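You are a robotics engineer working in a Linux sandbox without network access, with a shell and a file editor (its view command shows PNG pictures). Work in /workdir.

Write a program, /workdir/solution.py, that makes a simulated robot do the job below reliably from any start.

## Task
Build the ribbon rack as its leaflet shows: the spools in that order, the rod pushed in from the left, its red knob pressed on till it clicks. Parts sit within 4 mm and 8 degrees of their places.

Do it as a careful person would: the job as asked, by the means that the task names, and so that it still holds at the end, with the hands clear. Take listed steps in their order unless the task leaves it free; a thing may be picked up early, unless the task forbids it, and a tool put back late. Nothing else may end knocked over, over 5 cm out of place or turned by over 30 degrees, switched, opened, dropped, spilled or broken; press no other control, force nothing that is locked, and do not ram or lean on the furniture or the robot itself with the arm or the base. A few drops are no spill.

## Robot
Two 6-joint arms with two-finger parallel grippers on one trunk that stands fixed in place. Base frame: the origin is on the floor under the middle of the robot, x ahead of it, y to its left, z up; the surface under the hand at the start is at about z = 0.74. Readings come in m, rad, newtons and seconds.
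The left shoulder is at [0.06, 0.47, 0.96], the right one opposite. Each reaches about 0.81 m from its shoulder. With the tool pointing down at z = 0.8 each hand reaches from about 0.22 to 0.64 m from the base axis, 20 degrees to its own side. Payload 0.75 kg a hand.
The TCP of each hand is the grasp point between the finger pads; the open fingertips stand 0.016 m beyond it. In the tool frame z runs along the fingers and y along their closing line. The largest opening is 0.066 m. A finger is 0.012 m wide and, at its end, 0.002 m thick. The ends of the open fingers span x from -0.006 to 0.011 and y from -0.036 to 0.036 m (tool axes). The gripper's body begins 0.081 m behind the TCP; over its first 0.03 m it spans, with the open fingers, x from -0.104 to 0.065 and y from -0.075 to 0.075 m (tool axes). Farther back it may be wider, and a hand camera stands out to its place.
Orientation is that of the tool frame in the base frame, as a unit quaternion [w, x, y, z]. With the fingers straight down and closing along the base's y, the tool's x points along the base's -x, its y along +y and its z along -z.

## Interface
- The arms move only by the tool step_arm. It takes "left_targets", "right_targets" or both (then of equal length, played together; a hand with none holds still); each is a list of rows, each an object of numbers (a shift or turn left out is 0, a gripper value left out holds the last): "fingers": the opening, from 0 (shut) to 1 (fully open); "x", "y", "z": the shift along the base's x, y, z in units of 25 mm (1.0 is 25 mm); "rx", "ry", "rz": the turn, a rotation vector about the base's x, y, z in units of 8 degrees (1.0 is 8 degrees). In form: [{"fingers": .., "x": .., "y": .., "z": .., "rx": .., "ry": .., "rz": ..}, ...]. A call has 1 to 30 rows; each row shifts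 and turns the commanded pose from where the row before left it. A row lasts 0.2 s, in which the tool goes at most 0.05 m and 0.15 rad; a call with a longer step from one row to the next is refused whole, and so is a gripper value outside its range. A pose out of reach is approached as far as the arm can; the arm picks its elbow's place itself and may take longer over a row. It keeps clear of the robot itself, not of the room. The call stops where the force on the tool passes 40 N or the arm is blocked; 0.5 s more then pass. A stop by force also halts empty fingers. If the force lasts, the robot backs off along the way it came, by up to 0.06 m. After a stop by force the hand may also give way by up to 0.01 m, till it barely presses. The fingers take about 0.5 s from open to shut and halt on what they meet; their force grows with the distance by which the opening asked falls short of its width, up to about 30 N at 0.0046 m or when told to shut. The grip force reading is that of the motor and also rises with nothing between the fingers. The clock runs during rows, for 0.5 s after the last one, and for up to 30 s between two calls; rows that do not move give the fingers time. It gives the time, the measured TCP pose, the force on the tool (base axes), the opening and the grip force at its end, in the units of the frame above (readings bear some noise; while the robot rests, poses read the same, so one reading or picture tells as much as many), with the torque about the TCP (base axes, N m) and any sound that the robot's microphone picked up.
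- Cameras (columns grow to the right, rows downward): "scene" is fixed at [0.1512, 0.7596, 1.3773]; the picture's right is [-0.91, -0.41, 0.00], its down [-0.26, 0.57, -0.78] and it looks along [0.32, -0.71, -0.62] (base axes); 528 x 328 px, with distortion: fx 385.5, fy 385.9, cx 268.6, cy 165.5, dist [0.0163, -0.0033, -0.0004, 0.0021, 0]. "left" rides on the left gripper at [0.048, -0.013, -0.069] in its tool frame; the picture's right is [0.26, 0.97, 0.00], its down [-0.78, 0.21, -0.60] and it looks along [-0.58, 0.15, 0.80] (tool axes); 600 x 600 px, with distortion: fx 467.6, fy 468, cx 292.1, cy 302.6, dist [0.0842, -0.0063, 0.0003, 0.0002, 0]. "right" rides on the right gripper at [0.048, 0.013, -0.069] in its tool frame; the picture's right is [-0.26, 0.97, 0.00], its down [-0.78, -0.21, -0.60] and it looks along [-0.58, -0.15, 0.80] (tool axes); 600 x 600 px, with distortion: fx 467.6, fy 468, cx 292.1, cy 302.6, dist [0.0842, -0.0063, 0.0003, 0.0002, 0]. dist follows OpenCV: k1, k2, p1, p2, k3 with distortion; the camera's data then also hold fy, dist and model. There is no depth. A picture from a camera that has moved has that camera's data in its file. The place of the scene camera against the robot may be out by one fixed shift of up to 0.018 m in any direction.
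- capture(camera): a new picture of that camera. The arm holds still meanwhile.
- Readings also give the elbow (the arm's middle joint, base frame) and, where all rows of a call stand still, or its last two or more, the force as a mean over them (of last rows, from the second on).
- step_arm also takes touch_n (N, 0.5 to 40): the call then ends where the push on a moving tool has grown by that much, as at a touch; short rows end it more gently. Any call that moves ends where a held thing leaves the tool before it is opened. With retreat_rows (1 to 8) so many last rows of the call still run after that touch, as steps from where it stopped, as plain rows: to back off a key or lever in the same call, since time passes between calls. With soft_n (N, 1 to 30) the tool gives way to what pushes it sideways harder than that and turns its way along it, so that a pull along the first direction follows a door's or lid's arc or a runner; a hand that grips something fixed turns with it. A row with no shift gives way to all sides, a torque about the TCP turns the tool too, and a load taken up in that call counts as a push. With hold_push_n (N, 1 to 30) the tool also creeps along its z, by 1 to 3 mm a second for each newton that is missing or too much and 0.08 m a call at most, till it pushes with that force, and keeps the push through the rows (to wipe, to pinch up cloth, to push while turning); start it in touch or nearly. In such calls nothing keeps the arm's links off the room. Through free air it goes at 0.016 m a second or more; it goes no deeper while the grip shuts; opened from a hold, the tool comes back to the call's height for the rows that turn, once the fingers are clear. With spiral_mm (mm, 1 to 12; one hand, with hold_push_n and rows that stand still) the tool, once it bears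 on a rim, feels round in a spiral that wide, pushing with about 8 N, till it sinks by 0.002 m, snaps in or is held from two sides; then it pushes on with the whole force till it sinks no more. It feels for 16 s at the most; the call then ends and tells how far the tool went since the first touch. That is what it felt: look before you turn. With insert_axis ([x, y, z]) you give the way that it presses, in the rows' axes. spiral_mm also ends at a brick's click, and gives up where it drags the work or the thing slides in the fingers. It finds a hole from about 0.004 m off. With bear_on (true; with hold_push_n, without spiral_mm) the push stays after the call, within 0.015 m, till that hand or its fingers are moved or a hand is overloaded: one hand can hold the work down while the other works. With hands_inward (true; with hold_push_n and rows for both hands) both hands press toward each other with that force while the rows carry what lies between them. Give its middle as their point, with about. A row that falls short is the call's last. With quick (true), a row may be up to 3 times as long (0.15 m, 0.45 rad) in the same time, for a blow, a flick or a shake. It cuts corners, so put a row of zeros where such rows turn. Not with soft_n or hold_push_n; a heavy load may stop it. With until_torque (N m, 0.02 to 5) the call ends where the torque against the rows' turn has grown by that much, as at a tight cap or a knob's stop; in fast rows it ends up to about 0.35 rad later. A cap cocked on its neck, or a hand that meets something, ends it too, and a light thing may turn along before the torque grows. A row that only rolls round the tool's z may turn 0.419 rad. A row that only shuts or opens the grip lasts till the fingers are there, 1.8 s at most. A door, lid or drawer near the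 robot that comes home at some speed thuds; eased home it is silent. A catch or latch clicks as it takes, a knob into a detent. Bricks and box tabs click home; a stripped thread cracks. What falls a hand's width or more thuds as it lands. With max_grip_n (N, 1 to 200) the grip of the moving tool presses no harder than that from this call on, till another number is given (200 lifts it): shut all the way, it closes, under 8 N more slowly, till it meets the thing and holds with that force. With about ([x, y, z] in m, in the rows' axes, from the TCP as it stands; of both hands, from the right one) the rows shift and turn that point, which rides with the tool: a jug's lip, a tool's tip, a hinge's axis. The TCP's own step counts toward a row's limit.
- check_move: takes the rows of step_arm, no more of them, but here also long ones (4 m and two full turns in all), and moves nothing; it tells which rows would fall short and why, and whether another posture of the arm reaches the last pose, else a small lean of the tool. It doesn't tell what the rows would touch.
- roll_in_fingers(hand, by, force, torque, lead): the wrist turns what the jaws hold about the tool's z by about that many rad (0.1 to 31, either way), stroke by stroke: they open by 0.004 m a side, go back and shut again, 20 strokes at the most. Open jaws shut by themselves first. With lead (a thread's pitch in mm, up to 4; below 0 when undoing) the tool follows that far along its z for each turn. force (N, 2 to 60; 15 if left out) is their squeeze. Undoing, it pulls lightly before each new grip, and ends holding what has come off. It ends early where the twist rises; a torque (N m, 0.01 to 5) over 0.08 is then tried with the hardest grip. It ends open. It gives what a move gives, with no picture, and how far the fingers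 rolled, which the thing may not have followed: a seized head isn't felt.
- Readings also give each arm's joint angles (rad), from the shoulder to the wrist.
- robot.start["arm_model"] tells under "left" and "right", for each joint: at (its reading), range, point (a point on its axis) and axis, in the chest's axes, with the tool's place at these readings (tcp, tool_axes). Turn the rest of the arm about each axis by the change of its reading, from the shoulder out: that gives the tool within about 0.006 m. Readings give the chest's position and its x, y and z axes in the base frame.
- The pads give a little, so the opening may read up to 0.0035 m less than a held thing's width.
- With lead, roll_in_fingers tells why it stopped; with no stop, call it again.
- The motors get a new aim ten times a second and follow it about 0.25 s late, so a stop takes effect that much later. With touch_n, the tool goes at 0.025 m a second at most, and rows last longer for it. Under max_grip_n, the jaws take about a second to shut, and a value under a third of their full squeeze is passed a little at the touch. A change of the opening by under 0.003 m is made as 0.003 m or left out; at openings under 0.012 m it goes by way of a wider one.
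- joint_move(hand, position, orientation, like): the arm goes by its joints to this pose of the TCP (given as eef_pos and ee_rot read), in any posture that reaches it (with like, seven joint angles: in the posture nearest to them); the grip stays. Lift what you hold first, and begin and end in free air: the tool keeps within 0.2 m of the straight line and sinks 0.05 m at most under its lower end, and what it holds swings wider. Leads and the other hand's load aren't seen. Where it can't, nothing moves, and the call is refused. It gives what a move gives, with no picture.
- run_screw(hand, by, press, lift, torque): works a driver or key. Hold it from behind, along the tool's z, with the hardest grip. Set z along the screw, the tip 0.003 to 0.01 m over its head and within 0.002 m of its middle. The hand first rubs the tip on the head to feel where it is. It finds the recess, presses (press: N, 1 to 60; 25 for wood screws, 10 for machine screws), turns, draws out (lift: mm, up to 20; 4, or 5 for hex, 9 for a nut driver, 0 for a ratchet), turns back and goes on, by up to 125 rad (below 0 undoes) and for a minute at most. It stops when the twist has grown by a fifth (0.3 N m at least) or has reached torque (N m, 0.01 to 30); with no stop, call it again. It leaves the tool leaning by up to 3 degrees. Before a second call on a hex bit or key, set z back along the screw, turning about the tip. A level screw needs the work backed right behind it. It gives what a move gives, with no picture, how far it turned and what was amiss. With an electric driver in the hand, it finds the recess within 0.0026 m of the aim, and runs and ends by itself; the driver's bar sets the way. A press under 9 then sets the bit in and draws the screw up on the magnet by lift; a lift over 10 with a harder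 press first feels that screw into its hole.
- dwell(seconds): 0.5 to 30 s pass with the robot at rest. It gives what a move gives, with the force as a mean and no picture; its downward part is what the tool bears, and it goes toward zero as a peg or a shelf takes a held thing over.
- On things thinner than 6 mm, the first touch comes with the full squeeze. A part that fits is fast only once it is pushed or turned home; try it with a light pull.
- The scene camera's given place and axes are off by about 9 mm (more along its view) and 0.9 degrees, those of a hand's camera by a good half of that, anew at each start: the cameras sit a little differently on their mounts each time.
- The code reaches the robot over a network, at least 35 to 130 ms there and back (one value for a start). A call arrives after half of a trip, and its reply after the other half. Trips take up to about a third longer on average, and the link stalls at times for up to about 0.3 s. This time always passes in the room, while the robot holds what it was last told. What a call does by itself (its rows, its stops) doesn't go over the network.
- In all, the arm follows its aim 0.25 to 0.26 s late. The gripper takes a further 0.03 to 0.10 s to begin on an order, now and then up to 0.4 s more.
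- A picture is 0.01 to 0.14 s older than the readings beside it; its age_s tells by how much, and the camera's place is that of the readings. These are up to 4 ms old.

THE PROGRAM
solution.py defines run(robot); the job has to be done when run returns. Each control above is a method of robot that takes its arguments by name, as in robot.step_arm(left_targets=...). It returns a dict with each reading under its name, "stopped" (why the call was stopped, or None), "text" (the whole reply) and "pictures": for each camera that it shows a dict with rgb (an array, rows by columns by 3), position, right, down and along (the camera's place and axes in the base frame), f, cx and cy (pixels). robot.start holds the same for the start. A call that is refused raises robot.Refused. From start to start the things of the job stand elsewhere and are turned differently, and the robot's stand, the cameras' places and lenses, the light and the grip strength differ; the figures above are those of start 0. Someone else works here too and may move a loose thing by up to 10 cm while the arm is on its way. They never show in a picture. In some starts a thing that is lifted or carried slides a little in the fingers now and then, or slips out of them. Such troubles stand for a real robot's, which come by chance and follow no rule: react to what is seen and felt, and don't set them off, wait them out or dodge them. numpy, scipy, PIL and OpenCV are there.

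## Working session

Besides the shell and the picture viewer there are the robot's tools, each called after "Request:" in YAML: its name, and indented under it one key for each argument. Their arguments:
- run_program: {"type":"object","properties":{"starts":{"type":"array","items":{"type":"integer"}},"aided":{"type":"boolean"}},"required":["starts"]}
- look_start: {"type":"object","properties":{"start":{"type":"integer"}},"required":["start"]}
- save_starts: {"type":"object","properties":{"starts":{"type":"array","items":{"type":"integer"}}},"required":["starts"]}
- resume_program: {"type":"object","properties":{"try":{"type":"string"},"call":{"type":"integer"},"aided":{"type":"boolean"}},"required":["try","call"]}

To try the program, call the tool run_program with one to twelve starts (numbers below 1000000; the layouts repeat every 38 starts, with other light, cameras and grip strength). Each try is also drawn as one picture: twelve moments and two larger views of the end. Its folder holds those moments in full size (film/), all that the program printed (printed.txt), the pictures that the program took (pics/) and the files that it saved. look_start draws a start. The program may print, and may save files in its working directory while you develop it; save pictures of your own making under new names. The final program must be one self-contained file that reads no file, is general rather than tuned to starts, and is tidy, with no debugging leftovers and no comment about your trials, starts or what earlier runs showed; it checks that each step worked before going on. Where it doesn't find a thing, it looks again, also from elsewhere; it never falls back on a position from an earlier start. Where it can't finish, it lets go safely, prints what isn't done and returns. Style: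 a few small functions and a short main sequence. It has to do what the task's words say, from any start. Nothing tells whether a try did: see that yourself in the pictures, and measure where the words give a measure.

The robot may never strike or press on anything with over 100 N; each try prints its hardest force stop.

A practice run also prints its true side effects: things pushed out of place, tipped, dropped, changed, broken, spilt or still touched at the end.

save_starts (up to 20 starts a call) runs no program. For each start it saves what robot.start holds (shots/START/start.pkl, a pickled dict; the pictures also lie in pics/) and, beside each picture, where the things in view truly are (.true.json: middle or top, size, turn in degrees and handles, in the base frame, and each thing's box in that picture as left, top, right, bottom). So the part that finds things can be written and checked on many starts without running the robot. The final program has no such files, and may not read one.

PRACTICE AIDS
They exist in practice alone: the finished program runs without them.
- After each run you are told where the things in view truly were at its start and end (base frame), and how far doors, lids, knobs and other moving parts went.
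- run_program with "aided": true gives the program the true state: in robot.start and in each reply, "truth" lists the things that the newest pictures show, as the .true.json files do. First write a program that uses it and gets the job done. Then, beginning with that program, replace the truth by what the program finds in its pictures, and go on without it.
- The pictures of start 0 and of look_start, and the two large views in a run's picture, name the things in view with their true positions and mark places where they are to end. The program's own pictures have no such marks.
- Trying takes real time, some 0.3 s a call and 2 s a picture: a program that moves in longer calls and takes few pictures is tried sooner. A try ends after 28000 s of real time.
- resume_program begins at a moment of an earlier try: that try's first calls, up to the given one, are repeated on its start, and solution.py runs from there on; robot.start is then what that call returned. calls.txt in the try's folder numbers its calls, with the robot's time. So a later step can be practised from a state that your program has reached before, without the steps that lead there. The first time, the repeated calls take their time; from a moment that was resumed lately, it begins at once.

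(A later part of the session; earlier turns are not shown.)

Request:
run_program:
  starts: [1057,1060,1063,1028,1030,1032,1033,1036,1038,1042,1052,1054]
  aided: true

```text
start 1057: the program ran to its end; ended at 1518 s after 860 calls; force stops 0; side effects: none; picture: runs/026_start1057/film.png
truly, at the start (base frame, m): end plate middle [0.391, -0.161, 0.779], turned -93.0 degrees; end plate middle [0.388, -0.209, 0.779], turned -93.0 degrees; measuring bar middle [0.366, 0.01, 0.749], turned 99.0 degrees; ribbon spool middle [0.55, -0.215, 0.771], turned -148.0 degrees; ribbon spool middle [0.512, -0.154, 0.771], turned -148.0 degrees; ribbon spool middle [0.569, -0.246, 0.771], turned -148.0 degrees; ribbon spool middle [0.531, -0.185, 0.771], turned -148.0 degrees; ribbon rod middle [0.371, 0.251, 0.748], turned 103.0 degrees; rod knob middle [0.449, 0.227, 0.751], turned -175.0 degrees; slotted holder middle [0.408, -0.186, 0.75], turned -93.0 degrees; card reel holder middle [0.54, -0.2, 0.751], turned -58.0 degrees; ribbon rack base middle [0.543, 0.045, 0.762], turned -90.0 degrees; pin holder middle [0.435, 0.48, 0.751], turned -90.0 degrees; cone holder middle [0.545, 0.435, 0.76], turned 0.0 degrees
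truly, at the end (base frame, m): end plate middle [0.538, -0.039, 0.779], turned -90.0 degrees; end plate middle [0.537, 0.131, 0.779], turned -90.0 degrees; measuring bar middle [0.504, 0.045, 0.776], turned 90.0 degrees; ribbon spool middle [0.556, 0.1, 0.791], turned 0.0 degrees; ribbon spool middle [0.556, 0.063, 0.791], turned 0.0 degrees; ribbon spool middle [0.556, 0.028, 0.791], turned 0.0 degrees; ribbon spool middle [0.556, -0.009, 0.791], turned 1.0 degrees; ribbon rod middle [0.371, 0.251, 0.748], turned 103.0 degrees; rod knob middle [0.449, 0.227, 0.751], turned -175.0 degrees; slotted holder middle [0.408, -0.188, 0.75], turned -93.0 degrees; card reel holder middle [0.539, -0.203, 0.751], turned -59.0 degrees; spool pin middle [0.435, 0.44, 0.781], turned 0.0 degrees; spool pin middle [0.435, 0.48, 0.781], turned 0.0 degrees; ribbon rack base middle [0.544, 0.045, 0.762], turned -90.0 degrees; pin holder middle [0.435, 0.48, 0.751], turned -90.0 degrees; cone holder middle [0.545, 0.435, 0.76], turned 0.0 degrees
Trouble: the fingers did not get round the pink spool
on rim pink spool [ 1.4  3.7 23.9]
on rim pink spool [-0.6 -0.9 20.7]
!! 564 step_arm stopped in row 1 (right hand): the held thing left the tool; the commanded pose is now the measured one ['stopped in row 1 (right hand): the held thing left the tool; the commanded pose is now the measured one']
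Trouble: the right arm stopped: stopped in row 1 (right hand): the held thing left the tool; the commanded pose is now the measured one
Trouble: the purple spool was not found
Trouble: the purple spool was not found
Trouble: the purple spool was not found
Trouble: the purple spool was not found
Trouble: the purple spool was not found
Trouble: the purple spool was not found
Trouble: no hand can get at the purple spool
Trouble: the purple spool was not found
Trouble: the purple spool was not found
Trouble: the purple spool was not found
Trouble: the purple spool was not found
Not fitted: purple spool, rod, knob
calls 861 clock 1517.7 real 2059 cpu 326

start 1060: the program ran to its end; ended at 1385 s after 895 calls; force stops 0; side effects: none; picture: runs/026_start1060/film.png
truly, at the start (base frame, m): end plate middle [0.26, -0.044, 0.779], turned -83.0 degrees; end plate middle [0.266, -0.092, 0.779], turned -83.0 degrees; measuring bar middle [0.299, 0.09, 0.749], turned 59.0 degrees; ribbon spool middle [0.58, -0.026, 0.771], turned -176.0 degrees; ribbon spool middle [0.575, 0.046, 0.771], turned -176.0 degrees; ribbon spool middle [0.583, -0.062, 0.771], turned -176.0 degrees; ribbon spool middle [0.577, 0.01, 0.771], turned -176.0 degrees; ribbon rod middle [0.27, 0.304, 0.748], turned 88.0 degrees; rod knob middle [0.447, 0.244, 0.751], turned 160.0 degrees; slotted holder middle [0.282, -0.066, 0.75], turned -83.0 degrees; ribbon rack base middle [0.443, 0.095, 0.762], turned -90.0 degrees; card reel holder middle [0.579, -0.008, 0.751], turned -86.0 degrees; spool pin middle [0.335, 0.49, 0.781], turned 0.0 degrees; cone holder middle [0.445, 0.485, 0.76], turned 0.0 degrees; pin holder middle [0.335, 0.53, 0.751], turned -90.0 degrees
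truly, at the end (base frame, m): end plate middle [0.437, 0.008, 0.779], turned -90.0 degrees; end plate middle [0.436, 0.178, 0.779], turned -90.0 degrees; measuring bar middle [0.403, 0.093, 0.776], turned 90.0 degrees; ribbon spool middle [0.455, 0.147, 0.791], turned 1.0 degrees; ribbon spool middle [0.455, 0.111, 0.791], turned 0.0 degrees; ribbon spool middle [0.455, 0.075, 0.791], turned -3.0 degrees; ribbon spool middle [0.456, 0.039, 0.791], turned 180.0 degrees; ribbon rod middle [0.455, 0.098, 0.791], turned -179.0 degrees; slotted holder middle [0.281, -0.059, 0.75], turned -82.0 degrees; ribbon rack base middle [0.443, 0.093, 0.762], turned -89.0 degrees; spool pin middle [0.335, 0.49, 0.781], turned 0.0 degrees; cone holder middle [0.445, 0.485, 0.76], turned 0.0 degrees; pin holder middle [0.335, 0.53, 0.751], turned -90.0 degrees; card reel holder middle [0.578, -0.003, 0.751], turned -87.0 degrees
on rim right end plate [-0.1  0.7 12.1]
on rim right end plate [ 1.3  0.6 29.7]
on rim right end plate [ 0.   2.2 14.2]
Trouble: no hand can get at the pink spool
!! 780 step_arm stopped in row 1 (left hand): the arm was blocked; the commanded pose is now the measured one ['stops so far: 1', 'stopped in row 1 (left hand): the arm was blocked; the commanded pose is now the measured one']
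Trouble: the arms stopped: stopped in row 1 (left hand): the arm was blocked; the commanded pose is now the measured one
!! 880 step_arm None ['heard: snap', 'stops so far: 1']
The rack is built.
calls 896 clock 1385.1 real 1994 cpu 215

start 1063: the program ran to its end; ended at 968 s after 668 calls; force stops 0; side effects: none; picture: runs/026_start1063/film.png
truly, at the start (base frame, m): end plate middle [0.387, -0.129, 0.779], turned -101.0 degrees; end plate middle [0.378, -0.176, 0.779], turned -101.0 degrees; measuring bar middle [0.351, 0.19, 0.749], turned 96.0 degrees; ribbon spool middle [0.566, -0.218, 0.771], turned 162.0 degrees; ribbon spool middle [0.588, -0.15, 0.771], turned 162.0 degrees; ribbon spool middle [0.554, -0.252, 0.771], turned 162.0 degrees; ribbon spool middle [0.577, -0.184, 0.771], turned 162.0 degrees; ribbon rod middle [0.398, 0.248, 0.748], turned 93.0 degrees; rod knob middle [0.418, 0.094, 0.751], turned 158.0 degrees; slotted holder middle [0.4, -0.156, 0.75], turned -101.0 degrees; ribbon rack base middle [0.543, 0.045, 0.762], turned -90.0 degrees; card reel holder middle [0.571, -0.201, 0.751], turned -108.0 degrees; spool pin middle [0.435, 0.44, 0.781], turned 0.0 degrees; ribbon rack leaflet middle [0.757, 0.024, 0.873], turned -91.0 degrees
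truly, at the end (base frame, m): end plate middle [0.537, -0.04, 0.779], turned -90.0 degrees; end plate middle [0.537, 0.13, 0.779], turned -90.0 degrees; measuring bar middle [0.503, 0.045, 0.776], turned -90.0 degrees; ribbon spool middle [0.556, 0.098, 0.791], turned 0.0 degrees; ribbon spool middle [0.556, 0.062, 0.791], turned 0.0 degrees; ribbon spool middle [0.555, 0.027, 0.791], turned 0.0 degrees; ribbon spool middle [0.556, -0.009, 0.791], turned 0.0 degrees; ribbon rod middle [0.555, 0.049, 0.791], turned -180.0 degrees; rod knob middle [0.556, -0.056, 0.791], turned -180.0 degrees; slotted holder middle [0.4, -0.157, 0.75], turned -101.0 degrees; spool pin middle [0.435, 0.44, 0.781], turned 0.0 degrees; card reel holder middle [0.568, -0.209, 0.751], turned -109.0 degrees; ribbon rack base middle [0.544, 0.045, 0.762], turned -90.0 degrees; pin holder middle [0.435, 0.48, 0.751], turned -90.0 degrees; cone holder middle [0.545, 0.435, 0.76], turned 0.0 degrees
!! 650 step_arm None ['heard: snap']
The rack is built.
calls 669 clock 967.8 real 1440 cpu 151

start 1028: the program ran to its end; ended at 1083 s after 742 calls; force stops 0; side effects: none; picture: runs/026_start1028/film.png
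truly, at the start (base frame, m): end plate middle [0.289, -0.129, 0.779], turned -77.0 degrees; end plate middle [0.299, -0.175, 0.779], turned -77.0 degrees; measuring bar middle [0.285, 0.011, 0.749], turned 122.0 degrees; ribbon spool middle [0.488, -0.135, 0.771], turned 179.0 degrees; ribbon spool middle [0.488, -0.063, 0.771], turned 179.0 degrees; ribbon spool middle [0.487, -0.171, 0.771], turned 179.0 degrees; ribbon spool middle [0.488, -0.099, 0.771], turned 179.0 degrees; ribbon rod middle [0.285, 0.347, 0.748], turned 96.0 degrees; rod knob middle [0.3, 0.196, 0.751], turned -169.0 degrees; ribbon rack base middle [0.443, 0.095, 0.762], turned -90.0 degrees; slotted holder middle [0.312, -0.148, 0.75], turned -77.0 degrees; card reel holder middle [0.488, -0.117, 0.751], turned -91.0 degrees; ribbon rack leaflet middle [0.671, 0.235, 0.873], turned -104.0 degrees; spool pin middle [0.335, 0.49, 0.781], turned 0.0 degrees; cone holder middle [0.445, 0.485, 0.76], turned 0.0 degrees; pin holder middle [0.335, 0.53, 0.751], turned -90.0 degrees
truly, at the end (base frame, m): end plate middle [0.438, 0.009, 0.779], turned -90.0 degrees; end plate middle [0.438, 0.179, 0.779], turned -90.0 degrees; measuring bar middle [0.404, 0.094, 0.776], turned 90.0 degrees; ribbon spool middle [0.456, 0.148, 0.791], turned -2.0 degrees; ribbon spool middle [0.456, 0.112, 0.791], turned -1.0 degrees; ribbon spool middle [0.456, 0.076, 0.791], turned 0.0 degrees; ribbon spool middle [0.456, 0.04, 0.791], turned 0.0 degrees; ribbon rod middle [0.456, 0.097, 0.791], turned 0.0 degrees; rod knob middle [0.456, -0.008, 0.791], turned 0.0 degrees; slotted holder middle [0.311, -0.152, 0.75], turned -78.0 degrees; ribbon rack base middle [0.444, 0.094, 0.762], turned -90.0 degrees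; card reel holder middle [0.487, -0.121, 0.751], turned -91.0 degrees; spool pin middle [0.335, 0.49, 0.781], turned 0.0 degrees; cone holder middle [0.445, 0.485, 0.76], turned 0.0 degrees; ribbon rack leaflet middle [0.671, 0.235, 0.873], turned -104.0 degrees; pin holder middle [0.335, 0.53, 0.751], turned -90.0 degrees
!! 727 step_arm None ['heard: snap']
The rack is built.
calls 743 clock 1083.3 real 1620 cpu 186

start 1030: the program ran to its end; ended at 955 s after 632 calls; force stops 0; side effects: none; picture: runs/026_start1030/film.png
truly, at the start (base frame, m): end plate middle [0.36, -0.213, 0.779], turned -92.0 degrees; end plate middle [0.358, -0.261, 0.779], turned -92.0 degrees; measuring bar middle [0.313, -0.019, 0.749], turned -114.0 degrees; ribbon spool middle [0.493, -0.257, 0.771], turned -170.0 degrees; ribbon spool middle [0.48, -0.186, 0.771], turned -170.0 degrees; ribbon spool middle [0.499, -0.292, 0.771], turned -170.0 degrees; ribbon spool middle [0.487, -0.221, 0.771], turned -170.0 degrees; ribbon rod middle [0.281, 0.213, 0.748], turned 76.0 degrees; rod knob middle [0.401, 0.202, 0.751], turned 170.0 degrees; slotted holder middle [0.378, -0.237, 0.75], turned -92.0 degrees; card reel holder middle [0.49, -0.239, 0.751], turned -80.0 degrees; ribbon rack base middle [0.443, -0.005, 0.762], turned -90.0 degrees; spool pin middle [0.335, 0.39, 0.781], turned 0.0 degrees; cone holder middle [0.445, 0.385, 0.76], turned 0.0 degrees; spool pin middle [0.335, 0.43, 0.781], turned 0.0 degrees; pin holder middle [0.335, 0.43, 0.751], turned -90.0 degrees
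truly, at the end (base frame, m): end plate middle [0.439, 0.079, 0.779], turned -91.0 degrees; end plate middle [0.437, -0.091, 0.779], turned -91.0 degrees; measuring bar middle [0.405, -0.005, 0.776], turned -91.0 degrees; ribbon spool middle [0.457, 0.048, 0.791], turned -1.0 degrees; ribbon spool middle [0.457, 0.012, 0.791], turned -1.0 degrees; ribbon spool middle [0.457, -0.024, 0.791], turned -1.0 degrees; ribbon spool middle [0.456, -0.06, 0.791], turned -1.0 degrees; ribbon rod middle [0.457, -0.003, 0.791], turned -1.0 degrees; rod knob middle [0.456, -0.108, 0.791], turned 179.0 degrees; slotted holder middle [0.377, -0.239, 0.75], turned -92.0 degrees; spool pin middle [0.335, 0.39, 0.781], turned 0.0 degrees; card reel holder middle [0.49, -0.244, 0.751], turned -80.0 degrees; spool pin middle [0.335, 0.43, 0.781], turned 0.0 degrees; cone holder middle [0.445, 0.385, 0.76], turned 0.0 degrees; pin holder middle [0.335, 0.43, 0.751], turned -90.0 degrees; ribbon rack base middle [0.445, -0.006, 0.762], turned -91.0 degrees
!! 617 step_arm None ['heard: snap']
The rack is built.
calls 633 clock 954.6 real 1519 cpu 175

start 1032: the program ran to its end; ended at 943 s after 606 calls; force stops 0; side effects: none; picture: runs/026_start1032/film.png
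truly, at the start (base frame, m): end plate middle [0.295, -0.3, 0.779], turned -98.0 degrees; end plate middle [0.288, -0.348, 0.779], turned -98.0 degrees; measuring bar middle [0.301, -0.117, 0.749], turned -71.0 degrees; ribbon spool middle [0.449, -0.288, 0.771], turned -166.0 degrees; ribbon spool middle [0.431, -0.218, 0.771], turned -166.0 degrees; ribbon spool middle [0.457, -0.323, 0.771], turned -166.0 degrees; ribbon spool middle [0.44, -0.253, 0.771], turned -166.0 degrees; ribbon rod middle [0.273, 0.161, 0.748], turned 99.0 degrees; rod knob middle [0.34, 0.07, 0.751], turned 123.0 degrees; ribbon rack base middle [0.443, -0.055, 0.762], turned -90.0 degrees; slotted holder middle [0.31, -0.327, 0.75], turned -98.0 degrees; card reel holder middle [0.444, -0.271, 0.751], turned -76.0 degrees; ribbon rack leaflet middle [0.669, -0.092, 0.873], turned -88.0 degrees; cone holder middle [0.445, 0.335, 0.76], turned 0.0 degrees; pin holder middle [0.335, 0.38, 0.751], turned -90.0 degrees
truly, at the end (base frame, m): end plate middle [0.438, 0.031, 0.779], turned -90.0 degrees; end plate middle [0.437, -0.139, 0.779], turned -90.0 degrees; measuring bar middle [0.404, -0.054, 0.776], turned -90.0 degrees; ribbon spool middle [0.456, 0.0, 0.791], turned 0.0 degrees; ribbon spool middle [0.456, -0.036, 0.791], turned 0.0 degrees; ribbon spool middle [0.456, -0.072, 0.791], turned 180.0 degrees; ribbon spool middle [0.455, -0.108, 0.791], turned 0.0 degrees; ribbon rod middle [0.456, -0.05, 0.791], turned 0.0 degrees; rod knob middle [0.455, -0.155, 0.791], turned 0.0 degrees; slotted holder middle [0.308, -0.33, 0.75], turned -99.0 degrees; card reel holder middle [0.442, -0.275, 0.751], turned -77.0 degrees; pin holder middle [0.335, 0.38, 0.751], turned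 -90.0 degrees; cone holder middle [0.445, 0.335, 0.76], turned 0.0 degrees; ribbon rack base middle [0.444, -0.054, 0.762], turned -90.0 degrees; cone holder middle [0.44, 0.415, 0.76], turned 0.0 degrees; cone holder middle [0.52, 0.385, 0.76], turned 0.0 degrees
!! 591 step_arm None ['heard: snap']
The rack is built.
calls 607 clock 943.4 real 1463 cpu 202

start 1033: the program ran to its end; ended at 893 s after 621 calls; force stops 0; side effects: none; picture: runs/026_start1033/film.png
truly, at the start (base frame, m): end plate middle [0.329, -0.205, 0.779], turned -86.0 degrees; end plate middle [0.332, -0.253, 0.779], turned -86.0 degrees; measuring bar middle [0.616, -0.161, 0.749], turned -99.0 degrees; ribbon spool middle [0.488, -0.293, 0.771], turned 155.0 degrees; ribbon spool middle [0.518, -0.227, 0.771], turned 155.0 degrees; ribbon spool middle [0.472, -0.325, 0.771], turned 155.0 degrees; ribbon spool middle [0.503, -0.26, 0.771], turned 155.0 degrees; ribbon rod middle [0.417, 0.208, 0.748], turned 127.0 degrees; rod knob middle [0.324, 0.002, 0.751], turned 171.0 degrees; ribbon rack base middle [0.493, -0.055, 0.762], turned -90.0 degrees; slotted holder middle [0.349, -0.228, 0.75], turned -86.0 degrees; card reel holder middle [0.495, -0.276, 0.751], turned -115.0 degrees; pin holder middle [0.385, 0.38, 0.751], turned -90.0 degrees; ribbon rack leaflet middle [0.77, -0.085, 0.873], turned -86.0 degrees
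truly, at the end (base frame, m): end plate middle [0.487, -0.14, 0.779], turned -90.0 degrees; end plate middle [0.487, 0.03, 0.779], turned -90.0 degrees; measuring bar middle [0.454, -0.055, 0.776], turned -90.0 degrees; ribbon spool middle [0.506, -0.002, 0.791], turned 0.0 degrees; ribbon spool middle [0.506, -0.037, 0.791], turned 0.0 degrees; ribbon spool middle [0.505, -0.073, 0.791], turned 0.0 degrees; ribbon spool middle [0.506, -0.109, 0.791], turned 0.0 degrees; ribbon rod middle [0.506, -0.052, 0.791], turned 179.0 degrees; rod knob middle [0.505, -0.157, 0.791], turned 179.0 degrees; slotted holder middle [0.346, -0.233, 0.75], turned -87.0 degrees; spool pin middle [0.385, 0.34, 0.781], turned 0.0 degrees; pin holder middle [0.385, 0.38, 0.751], turned -90.0 degrees; card reel holder middle [0.488, -0.287, 0.751], turned -117.0 degrees; cone holder middle [0.495, 0.335, 0.76], turned 0.0 degrees; ribbon rack base middle [0.494, -0.055, 0.762], turned -90.0 degrees; cone holder middle [0.49, 0.415, 0.76], turned 0.0 degrees
!! 606 step_arm None ['heard: snap']
The rack is built.
calls 622 clock 892.5 real 1361 cpu 156

start 1036: the program crashed; ended at 1700 s after 928 calls; force stops 0; side effects: none; picture: runs/026_start1036/film.png
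truly, at the start (base frame, m): end plate middle [0.339, -0.234, 0.779], turned -112.0 degrees; end plate middle [0.321, -0.279, 0.779], turned -112.0 degrees; measuring bar middle [0.399, -0.029, 0.749], turned -84.0 degrees; ribbon spool middle [0.501, -0.252, 0.771], turned 150.0 degrees; ribbon spool middle [0.537, -0.19, 0.771], turned 150.0 degrees; ribbon spool middle [0.483, -0.283, 0.771], turned 150.0 degrees; ribbon spool middle [0.519, -0.221, 0.771], turned 150.0 degrees; ribbon rod middle [0.307, 0.153, 0.748], turned 107.0 degrees; rod knob middle [0.427, 0.137, 0.751], turned 138.0 degrees; ribbon rack base middle [0.493, -0.005, 0.762], turned -90.0 degrees; slotted holder middle [0.347, -0.263, 0.75], turned -112.0 degrees; card reel holder middle [0.51, -0.236, 0.751], turned -120.0 degrees; spool pin middle [0.385, 0.39, 0.781], turned 0.0 degrees; cone holder middle [0.495, 0.385, 0.76], turned 0.0 degrees; spool pin middle [0.385, 0.43, 0.781], turned 0.0 degrees; pin holder middle [0.385, 0.43, 0.751], turned -90.0 degrees
truly, at the end (base frame, m): end plate middle [0.487, 0.08, 0.779], turned -90.0 degrees; end plate middle [0.486, -0.09, 0.779], turned -90.0 degrees; measuring bar middle [0.453, -0.005, 0.776], turned -90.0 degrees; ribbon spool middle [0.505, 0.049, 0.791], turned 0.0 degrees; ribbon spool middle [0.505, 0.013, 0.791], turned 0.0 degrees; ribbon spool middle [0.505, -0.023, 0.791], turned 0.0 degrees; ribbon spool middle [0.505, -0.059, 0.791], turned 180.0 degrees; ribbon rod middle [0.505, -0.001, 0.791], turned 180.0 degrees; rod knob middle [0.504, -0.106, 0.791], turned 180.0 degrees; spool pin middle [0.385, 0.47, 0.781], turned 0.0 degrees; spool pin middle [0.385, 0.43, 0.781], turned 0.0 degrees; spool pin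 middle [0.385, 0.39, 0.781], turned 0.0 degrees; pin holder middle [0.385, 0.43, 0.751], turned -90.0 degrees; square post middle [0.299, 0.525, 0.746], turned 89.0 degrees; cone holder middle [0.49, 0.465, 0.76], turned 0.0 degrees; cone holder middle [0.495, 0.385, 0.76], turned 0.0 degrees
!! 647 step_arm None ['heard: snap']
The knob does not sit in its place.
Trouble: the knob was not found
Trouble: the knob was not found
calls 929 clock 1700.5 real 2203 cpu 294
Traceback (most recent call last):
  File "solution.py", line 1676, in run
    _run(_Robot(robot))
    ~~~~^^^^^^^^^^^^^^^
  File "solution.py", line 1522, in run
    {ROD: thread, KNOB: press}.get(part.kind, put)(bench, fetch(bench, part))
                                                          ~~~~~^^^^^^^^^^^^^
  File "solution.py", line 1292, in fetch
    bench.locate(part)
    ~~~~~~~~~~~~^^^^^^
  File "solution.py", line 1722, in _loc
    return _locate(b, part)
  File "solution.py", line 1026, in locate
    self.search([part], self.surroundings())
    ~~~~~~~~~~~^^^^^^^^^^^^^^^^^^^^^^^^^^^^^
  File "solution.py", line 1015, in search
    self.scan(arm, self.peer(arm, point, distance, heading, either_way=True))
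                   ~~~~~~~~~^^^^^^^^^^^^^^^^^^^^^^^^^^^^^^^^^^^^^^^^^^^^^^^^
  File "solution.py", line 1000, in peer
    arm.travel(T)
    ~~~~~~~~~~^^^
  File "solution.py", line 768, in travel
    self.send(self.rows(path), opening=None if self.load else WIDEST)
    ~~~~~~~~~^^^^^^^^^^^^^^^^^^^^^^^^^^^^^^^^^^^^^^^^^^^^^^^^^^^^^^^^
  File "solution.py", line 708, in send
    reply = self.robot.step_arm(**{self.side + '_targets': rows[first:first + 30]})
  File "solution.py", line 1562, in call
    raise SystemError('dev time limit')
SystemError: dev time limit

start 1038: the program ran to its end; ended at 1191 s after 774 calls; force stops 0; side effects: none; picture: runs/026_start1038/film.png
truly, at the start (base frame, m): end plate middle [0.309, -0.103, 0.779], turned -87.0 degrees; end plate middle [0.312, -0.151, 0.779], turned -87.0 degrees; measuring bar middle [0.299, 0.072, 0.749], turned -86.0 degrees; ribbon spool middle [0.487, -0.16, 0.771], turned 170.0 degrees; ribbon spool middle [0.499, -0.089, 0.771], turned 170.0 degrees; ribbon spool middle [0.48, -0.195, 0.771], turned 170.0 degrees; ribbon spool middle [0.493, -0.124, 0.771], turned 170.0 degrees; ribbon rod middle [0.312, 0.31, 0.748], turned 102.0 degrees; rod knob middle [0.509, 0.271, 0.751], turned 171.0 degrees; slotted holder middle [0.329, -0.126, 0.75], turned -87.0 degrees; card reel holder middle [0.49, -0.142, 0.751], turned -100.0 degrees; ribbon rack base middle [0.493, 0.095, 0.762], turned -90.0 degrees
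truly, at the end (base frame, m): end plate middle [0.485, 0.178, 0.779], turned -89.0 degrees; end plate middle [0.489, 0.008, 0.779], turned -89.0 degrees; measuring bar middle [0.454, 0.092, 0.776], turned -88.0 degrees; ribbon spool middle [0.504, 0.147, 0.791], turned 1.0 degrees; ribbon spool middle [0.505, 0.111, 0.791], turned 1.0 degrees; ribbon spool middle [0.506, 0.075, 0.791], turned 1.0 degrees; ribbon spool middle [0.507, 0.039, 0.791], turned 1.0 degrees; ribbon rod middle [0.505, 0.097, 0.791], turned 1.0 degrees; rod knob middle [0.508, -0.008, 0.791], turned 2.0 degrees; slotted holder middle [0.327, -0.129, 0.75], turned -86.0 degrees; card reel holder middle [0.487, -0.148, 0.751], turned -100.0 degrees; ribbon rack base middle [0.493, 0.093, 0.762], turned -89.0 degrees; spool pin middle [0.385, 0.49, 0.781], turned 0.0 degrees; spool pin middle [0.385, 0.53, 0.781], turned 0.0 degrees; cone holder middle [0.495, 0.485, 0.76], turned 0.0 degrees; pin holder middle [0.385, 0.53, 0.751], turned -90.0 degrees
!! 759 step_arm None ['heard: snap']
The rack is built.
calls 775 clock 1191.2 real 1690 cpu 178

start 1042: the program ran to its end; ended at 916 s after 628 calls; force stops 0; side effects: none; picture: runs/026_start1042/film.png
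truly, at the start (base frame, m): end plate middle [0.278, -0.254, 0.779], turned -55.0 degrees; end plate middle [0.306, -0.293, 0.779], turned -55.0 degrees; measuring bar middle [0.246, -0.015, 0.749], turned -56.0 degrees; ribbon spool middle [0.524, -0.223, 0.771], turned 163.0 degrees; ribbon spool middle [0.546, -0.154, 0.771], turned 163.0 degrees; ribbon spool middle [0.513, -0.257, 0.771], turned 163.0 degrees; ribbon spool middle [0.535, -0.188, 0.771], turned 163.0 degrees; ribbon rod middle [0.259, 0.2, 0.748], turned 92.0 degrees; rod knob middle [0.356, 0.192, 0.751], turned 170.0 degrees; ribbon rack base middle [0.393, -0.005, 0.762], turned -90.0 degrees; slotted holder middle [0.307, -0.263, 0.75], turned -55.0 degrees; ribbon rack leaflet middle [0.624, 0.135, 0.873], turned -72.0 degrees; card reel holder middle [0.529, -0.206, 0.751], turned -107.0 degrees; spool pin middle [0.285, 0.39, 0.781], turned 0.0 degrees; cone holder middle [0.395, 0.385, 0.76], turned 0.0 degrees; spool pin middle [0.285, 0.43, 0.781], turned 0.0 degrees
truly, at the end (base frame, m): end plate middle [0.388, 0.08, 0.779], turned -90.0 degrees; end plate middle [0.387, -0.09, 0.779], turned -90.0 degrees; measuring bar middle [0.354, -0.005, 0.776], turned -90.0 degrees; ribbon spool middle [0.406, 0.05, 0.791], turned 0.0 degrees; ribbon spool middle [0.405, 0.013, 0.791], turned 0.0 degrees; ribbon spool middle [0.405, -0.022, 0.791], turned 0.0 degrees; ribbon spool middle [0.406, -0.058, 0.791], turned 180.0 degrees; ribbon rod middle [0.406, -0.002, 0.791], turned 0.0 degrees; rod knob middle [0.405, -0.107, 0.791], turned 0.0 degrees; slotted holder middle [0.304, -0.265, 0.75], turned -54.0 degrees; spool pin middle [0.285, 0.39, 0.781], turned 0.0 degrees;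 cone holder middle [0.395, 0.385, 0.76], turned 0.0 degrees; spool pin middle [0.285, 0.43, 0.781], turned 0.0 degrees; ribbon rack base middle [0.394, -0.004, 0.762], turned -90.0 degrees; card reel holder middle [0.526, -0.214, 0.751], turned -107.0 degrees; pin holder middle [0.285, 0.43, 0.751], turned -90.0 degrees
!! 613 step_arm None ['heard: snap']
The rack is built.
calls 629 clock 915.7 real 1368 cpu 156

start 1052: the program crashed; ended at 1701 s after 1133 calls; force stops 0; side effects: rr knob is still touched; picture: runs/026_start1052/film.png
truly, at the start (base frame, m): end plate middle [0.43, -0.095, 0.779], turned -114.0 degrees; end plate middle [0.41, -0.139, 0.779], turned -114.0 degrees; measuring bar middle [0.321, 0.003, 0.749], turned -86.0 degrees; ribbon spool middle [0.595, -0.167, 0.771], turned -179.0 degrees; ribbon spool middle [0.594, -0.095, 0.771], turned -179.0 degrees; ribbon spool middle [0.595, -0.203, 0.771], turned -179.0 degrees; ribbon spool middle [0.594, -0.131, 0.771], turned -179.0 degrees; ribbon rod middle [0.321, 0.273, 0.748], turned 98.0 degrees; rod knob middle [0.4, 0.182, 0.751], turned 174.0 degrees; ribbon rack base middle [0.493, 0.095, 0.762], turned -90.0 degrees; slotted holder middle [0.437, -0.125, 0.75], turned -114.0 degrees
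truly, at the end (base frame, m): end plate middle [0.493, 0.007, 0.779], turned -89.0 degrees; end plate middle [0.491, 0.177, 0.779], turned -89.0 degrees; measuring bar middle [0.459, 0.092, 0.776], turned -89.0 degrees; ribbon spool middle [0.51, 0.145, 0.791], turned 1.0 degrees; ribbon spool middle [0.51, 0.11, 0.791], turned -178.0 degrees; ribbon spool middle [0.511, 0.074, 0.791], turned 1.0 degrees; ribbon spool middle [0.511, 0.038, 0.791], turned 1.0 degrees; ribbon rod middle [0.51, 0.096, 0.791], turned 1.0 degrees; rod knob middle [0.513, -0.058, 0.799], turned 0.0 degrees; slotted holder middle [0.435, -0.127, 0.75], turned -113.0 degrees; card reel holder middle [0.595, -0.155, 0.751], turned -88.0 degrees; ribbon rack base middle [0.498, 0.092, 0.762], turned -89.0 degrees; ribbon rack leaflet middle [0.776, 0.06, 0.873], turned -81.0 degrees
d pose is now the measured one']
Trouble: the arms stopped: stopped in row 1 (left hand): the arm was blocked; the commanded pose is now the measured one
!! 836 step_arm stopped in row 1 (left hand): the arm was blocked; the commanded pose is now the measured one ['stops so far: 2', 'stopped in row 1 (left hand): the arm was blocked; the commanded pose is now the measured one']
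Trouble: the arms stopped: stopped in row 1 (left hand): the arm was blocked; the commanded pose is now the measured one
Trouble: the knob was not found
Trouble: the knob was not found
Trouble: the knob was not found
Trouble: the knob was not found
!! 1052 step_arm stopped in row 1 (left hand): the arm was blocked; the commanded pose is now the measured one ['stops so far: 3', 'stopped in row 1 (left hand): the arm was blocked; the commanded pose is now the measured one']
Trouble: the arms stopped: stopped in row 1 (left hand): the arm was blocked; the commanded pose is now the measured one
calls 1134 clock 1701.1 real 2525 cpu 307
Traceback (most recent call last):
  File "solution.py", line 1676, in run
    _run(_Robot(robot))
    ~~~~^^^^^^^^^^^^^^^
  File "solution.py", line 1522, in run
    {ROD: thread, KNOB: press}.get(part.kind, put)(bench, fetch(bench, part))
    ~~~~~~~~~~~~~~~~~~~~~~~~~~~~~~~~~~~~~~~~~~~~~~^^^^^^^^^^^^^^^^^^^^^^^^^^^
  File "solution.py", line 1657, in g
    return f(*a, **k)
  File "solution.py", line 1428, in press
    grasp(bench, bench.left, rod, Relief(bench, rod).effort(bench.left, ROD, rod.pose[None], ROD.final).argmin())
    ~~~~~^^^^^^^^^^^^^^^^^^^^^^^^^^^^^^^^^^^^^^^^^^^^^^^^^^^^^^^^^^^^^^^^^^^^^^^^^^^^^^^^^^^^^^^^^^^^^^^^^^^^^^^^
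  File "solution.py", line 1657, in g
    return f(*a, **k)
  File "solution.py", line 1233, in grasp
    arm.travel(part.pose @ grip @ shift(z=-75))
    ~~~~~~~~~~^^^^^^^^^^^^^^^^^^^^^^^^^^^^^^^^^
  File "solution.py", line 768, in travel
    self.send(self.rows(path), opening=None if self.load else WIDEST)
    ~~~~~~~~~^^^^^^^^^^^^^^^^^^^^^^^^^^^^^^^^^^^^^^^^^^^^^^^^^^^^^^^^
  File "solution.py", line 708, in send
    reply = self.robot.step_arm(**{self.side + '_targets': rows[first:first + 30]})
  File "solution.py", line 1562, in call
    raise SystemError('dev time limit')
SystemError: dev time limit

start 1054: the program ran to its end; ended at 1092 s after 738 calls; force stops 0; side effects: none; picture: runs/026_start1054/film.png
truly, at the start (base frame, m): end plate middle [0.3, -0.096, 0.779], turned -83.0 degrees; end plate middle [0.306, -0.144, 0.779], turned -83.0 degrees; measuring bar middle [0.218, 0.047, 0.749], turned -102.0 degrees; ribbon spool middle [0.539, -0.153, 0.771], turned -150.0 degrees; ribbon spool middle [0.503, -0.091, 0.771], turned -150.0 degrees; ribbon spool middle [0.557, -0.184, 0.771], turned -150.0 degrees; ribbon spool middle [0.521, -0.122, 0.771], turned -150.0 degrees; ribbon rod middle [0.233, 0.324, 0.748], turned 104.0 degrees; rod knob middle [0.298, 0.252, 0.751], turned 154.0 degrees; slotted holder middle [0.321, -0.118, 0.75], turned -83.0 degrees; card reel holder middle [0.53, -0.137, 0.751], turned -60.0 degrees; ribbon rack base middle [0.393, 0.095, 0.762], turned -90.0 degrees; ribbon rack leaflet middle [0.647, 0.185, 0.873], turned -99.0 degrees; spool pin middle [0.285, 0.49, 0.781], turned 0.0 degrees; cone holder middle [0.395, 0.485, 0.76], turned 0.0 degrees
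truly, at the end (base frame, m): end plate middle [0.387, 0.18, 0.779], turned -89.0 degrees; end plate middle [0.389, 0.01, 0.779], turned -89.0 degrees; measuring bar middle [0.354, 0.095, 0.776], turned -89.0 degrees; ribbon spool middle [0.405, 0.148, 0.791], turned 1.0 degrees; ribbon spool middle [0.406, 0.112, 0.791], turned -179.0 degrees; ribbon spool middle [0.407, 0.077, 0.791], turned 1.0 degrees; ribbon spool middle [0.407, 0.04, 0.791], turned 1.0 degrees; ribbon rod middle [0.406, 0.099, 0.791], turned 1.0 degrees; slotted holder middle [0.32, -0.12, 0.75], turned -82.0 degrees; ribbon rack base middle [0.394, 0.095, 0.762], turned -89.0 degrees; card reel holder middle [0.526, -0.141, 0.751], turned -60.0 degrees; spool pin middle [0.285, 0.49, 0.781], turned 0.0 degrees; ribbon rack leaflet middle [0.647, 0.185, 0.873], turned -99.0 degrees; cone holder middle [0.395, 0.485, 0.76], turned 0.0 degrees; spool pin middle [0.285, 0.53, 0.781], turned 0.0 degrees; pin holder middle [0.285, 0.53, 0.751], turned -90.0 degrees
!! 723 step_arm None ['heard: snap']
The rack is built.
calls 739 clock 1092.2 real 1638 cpu 189
```

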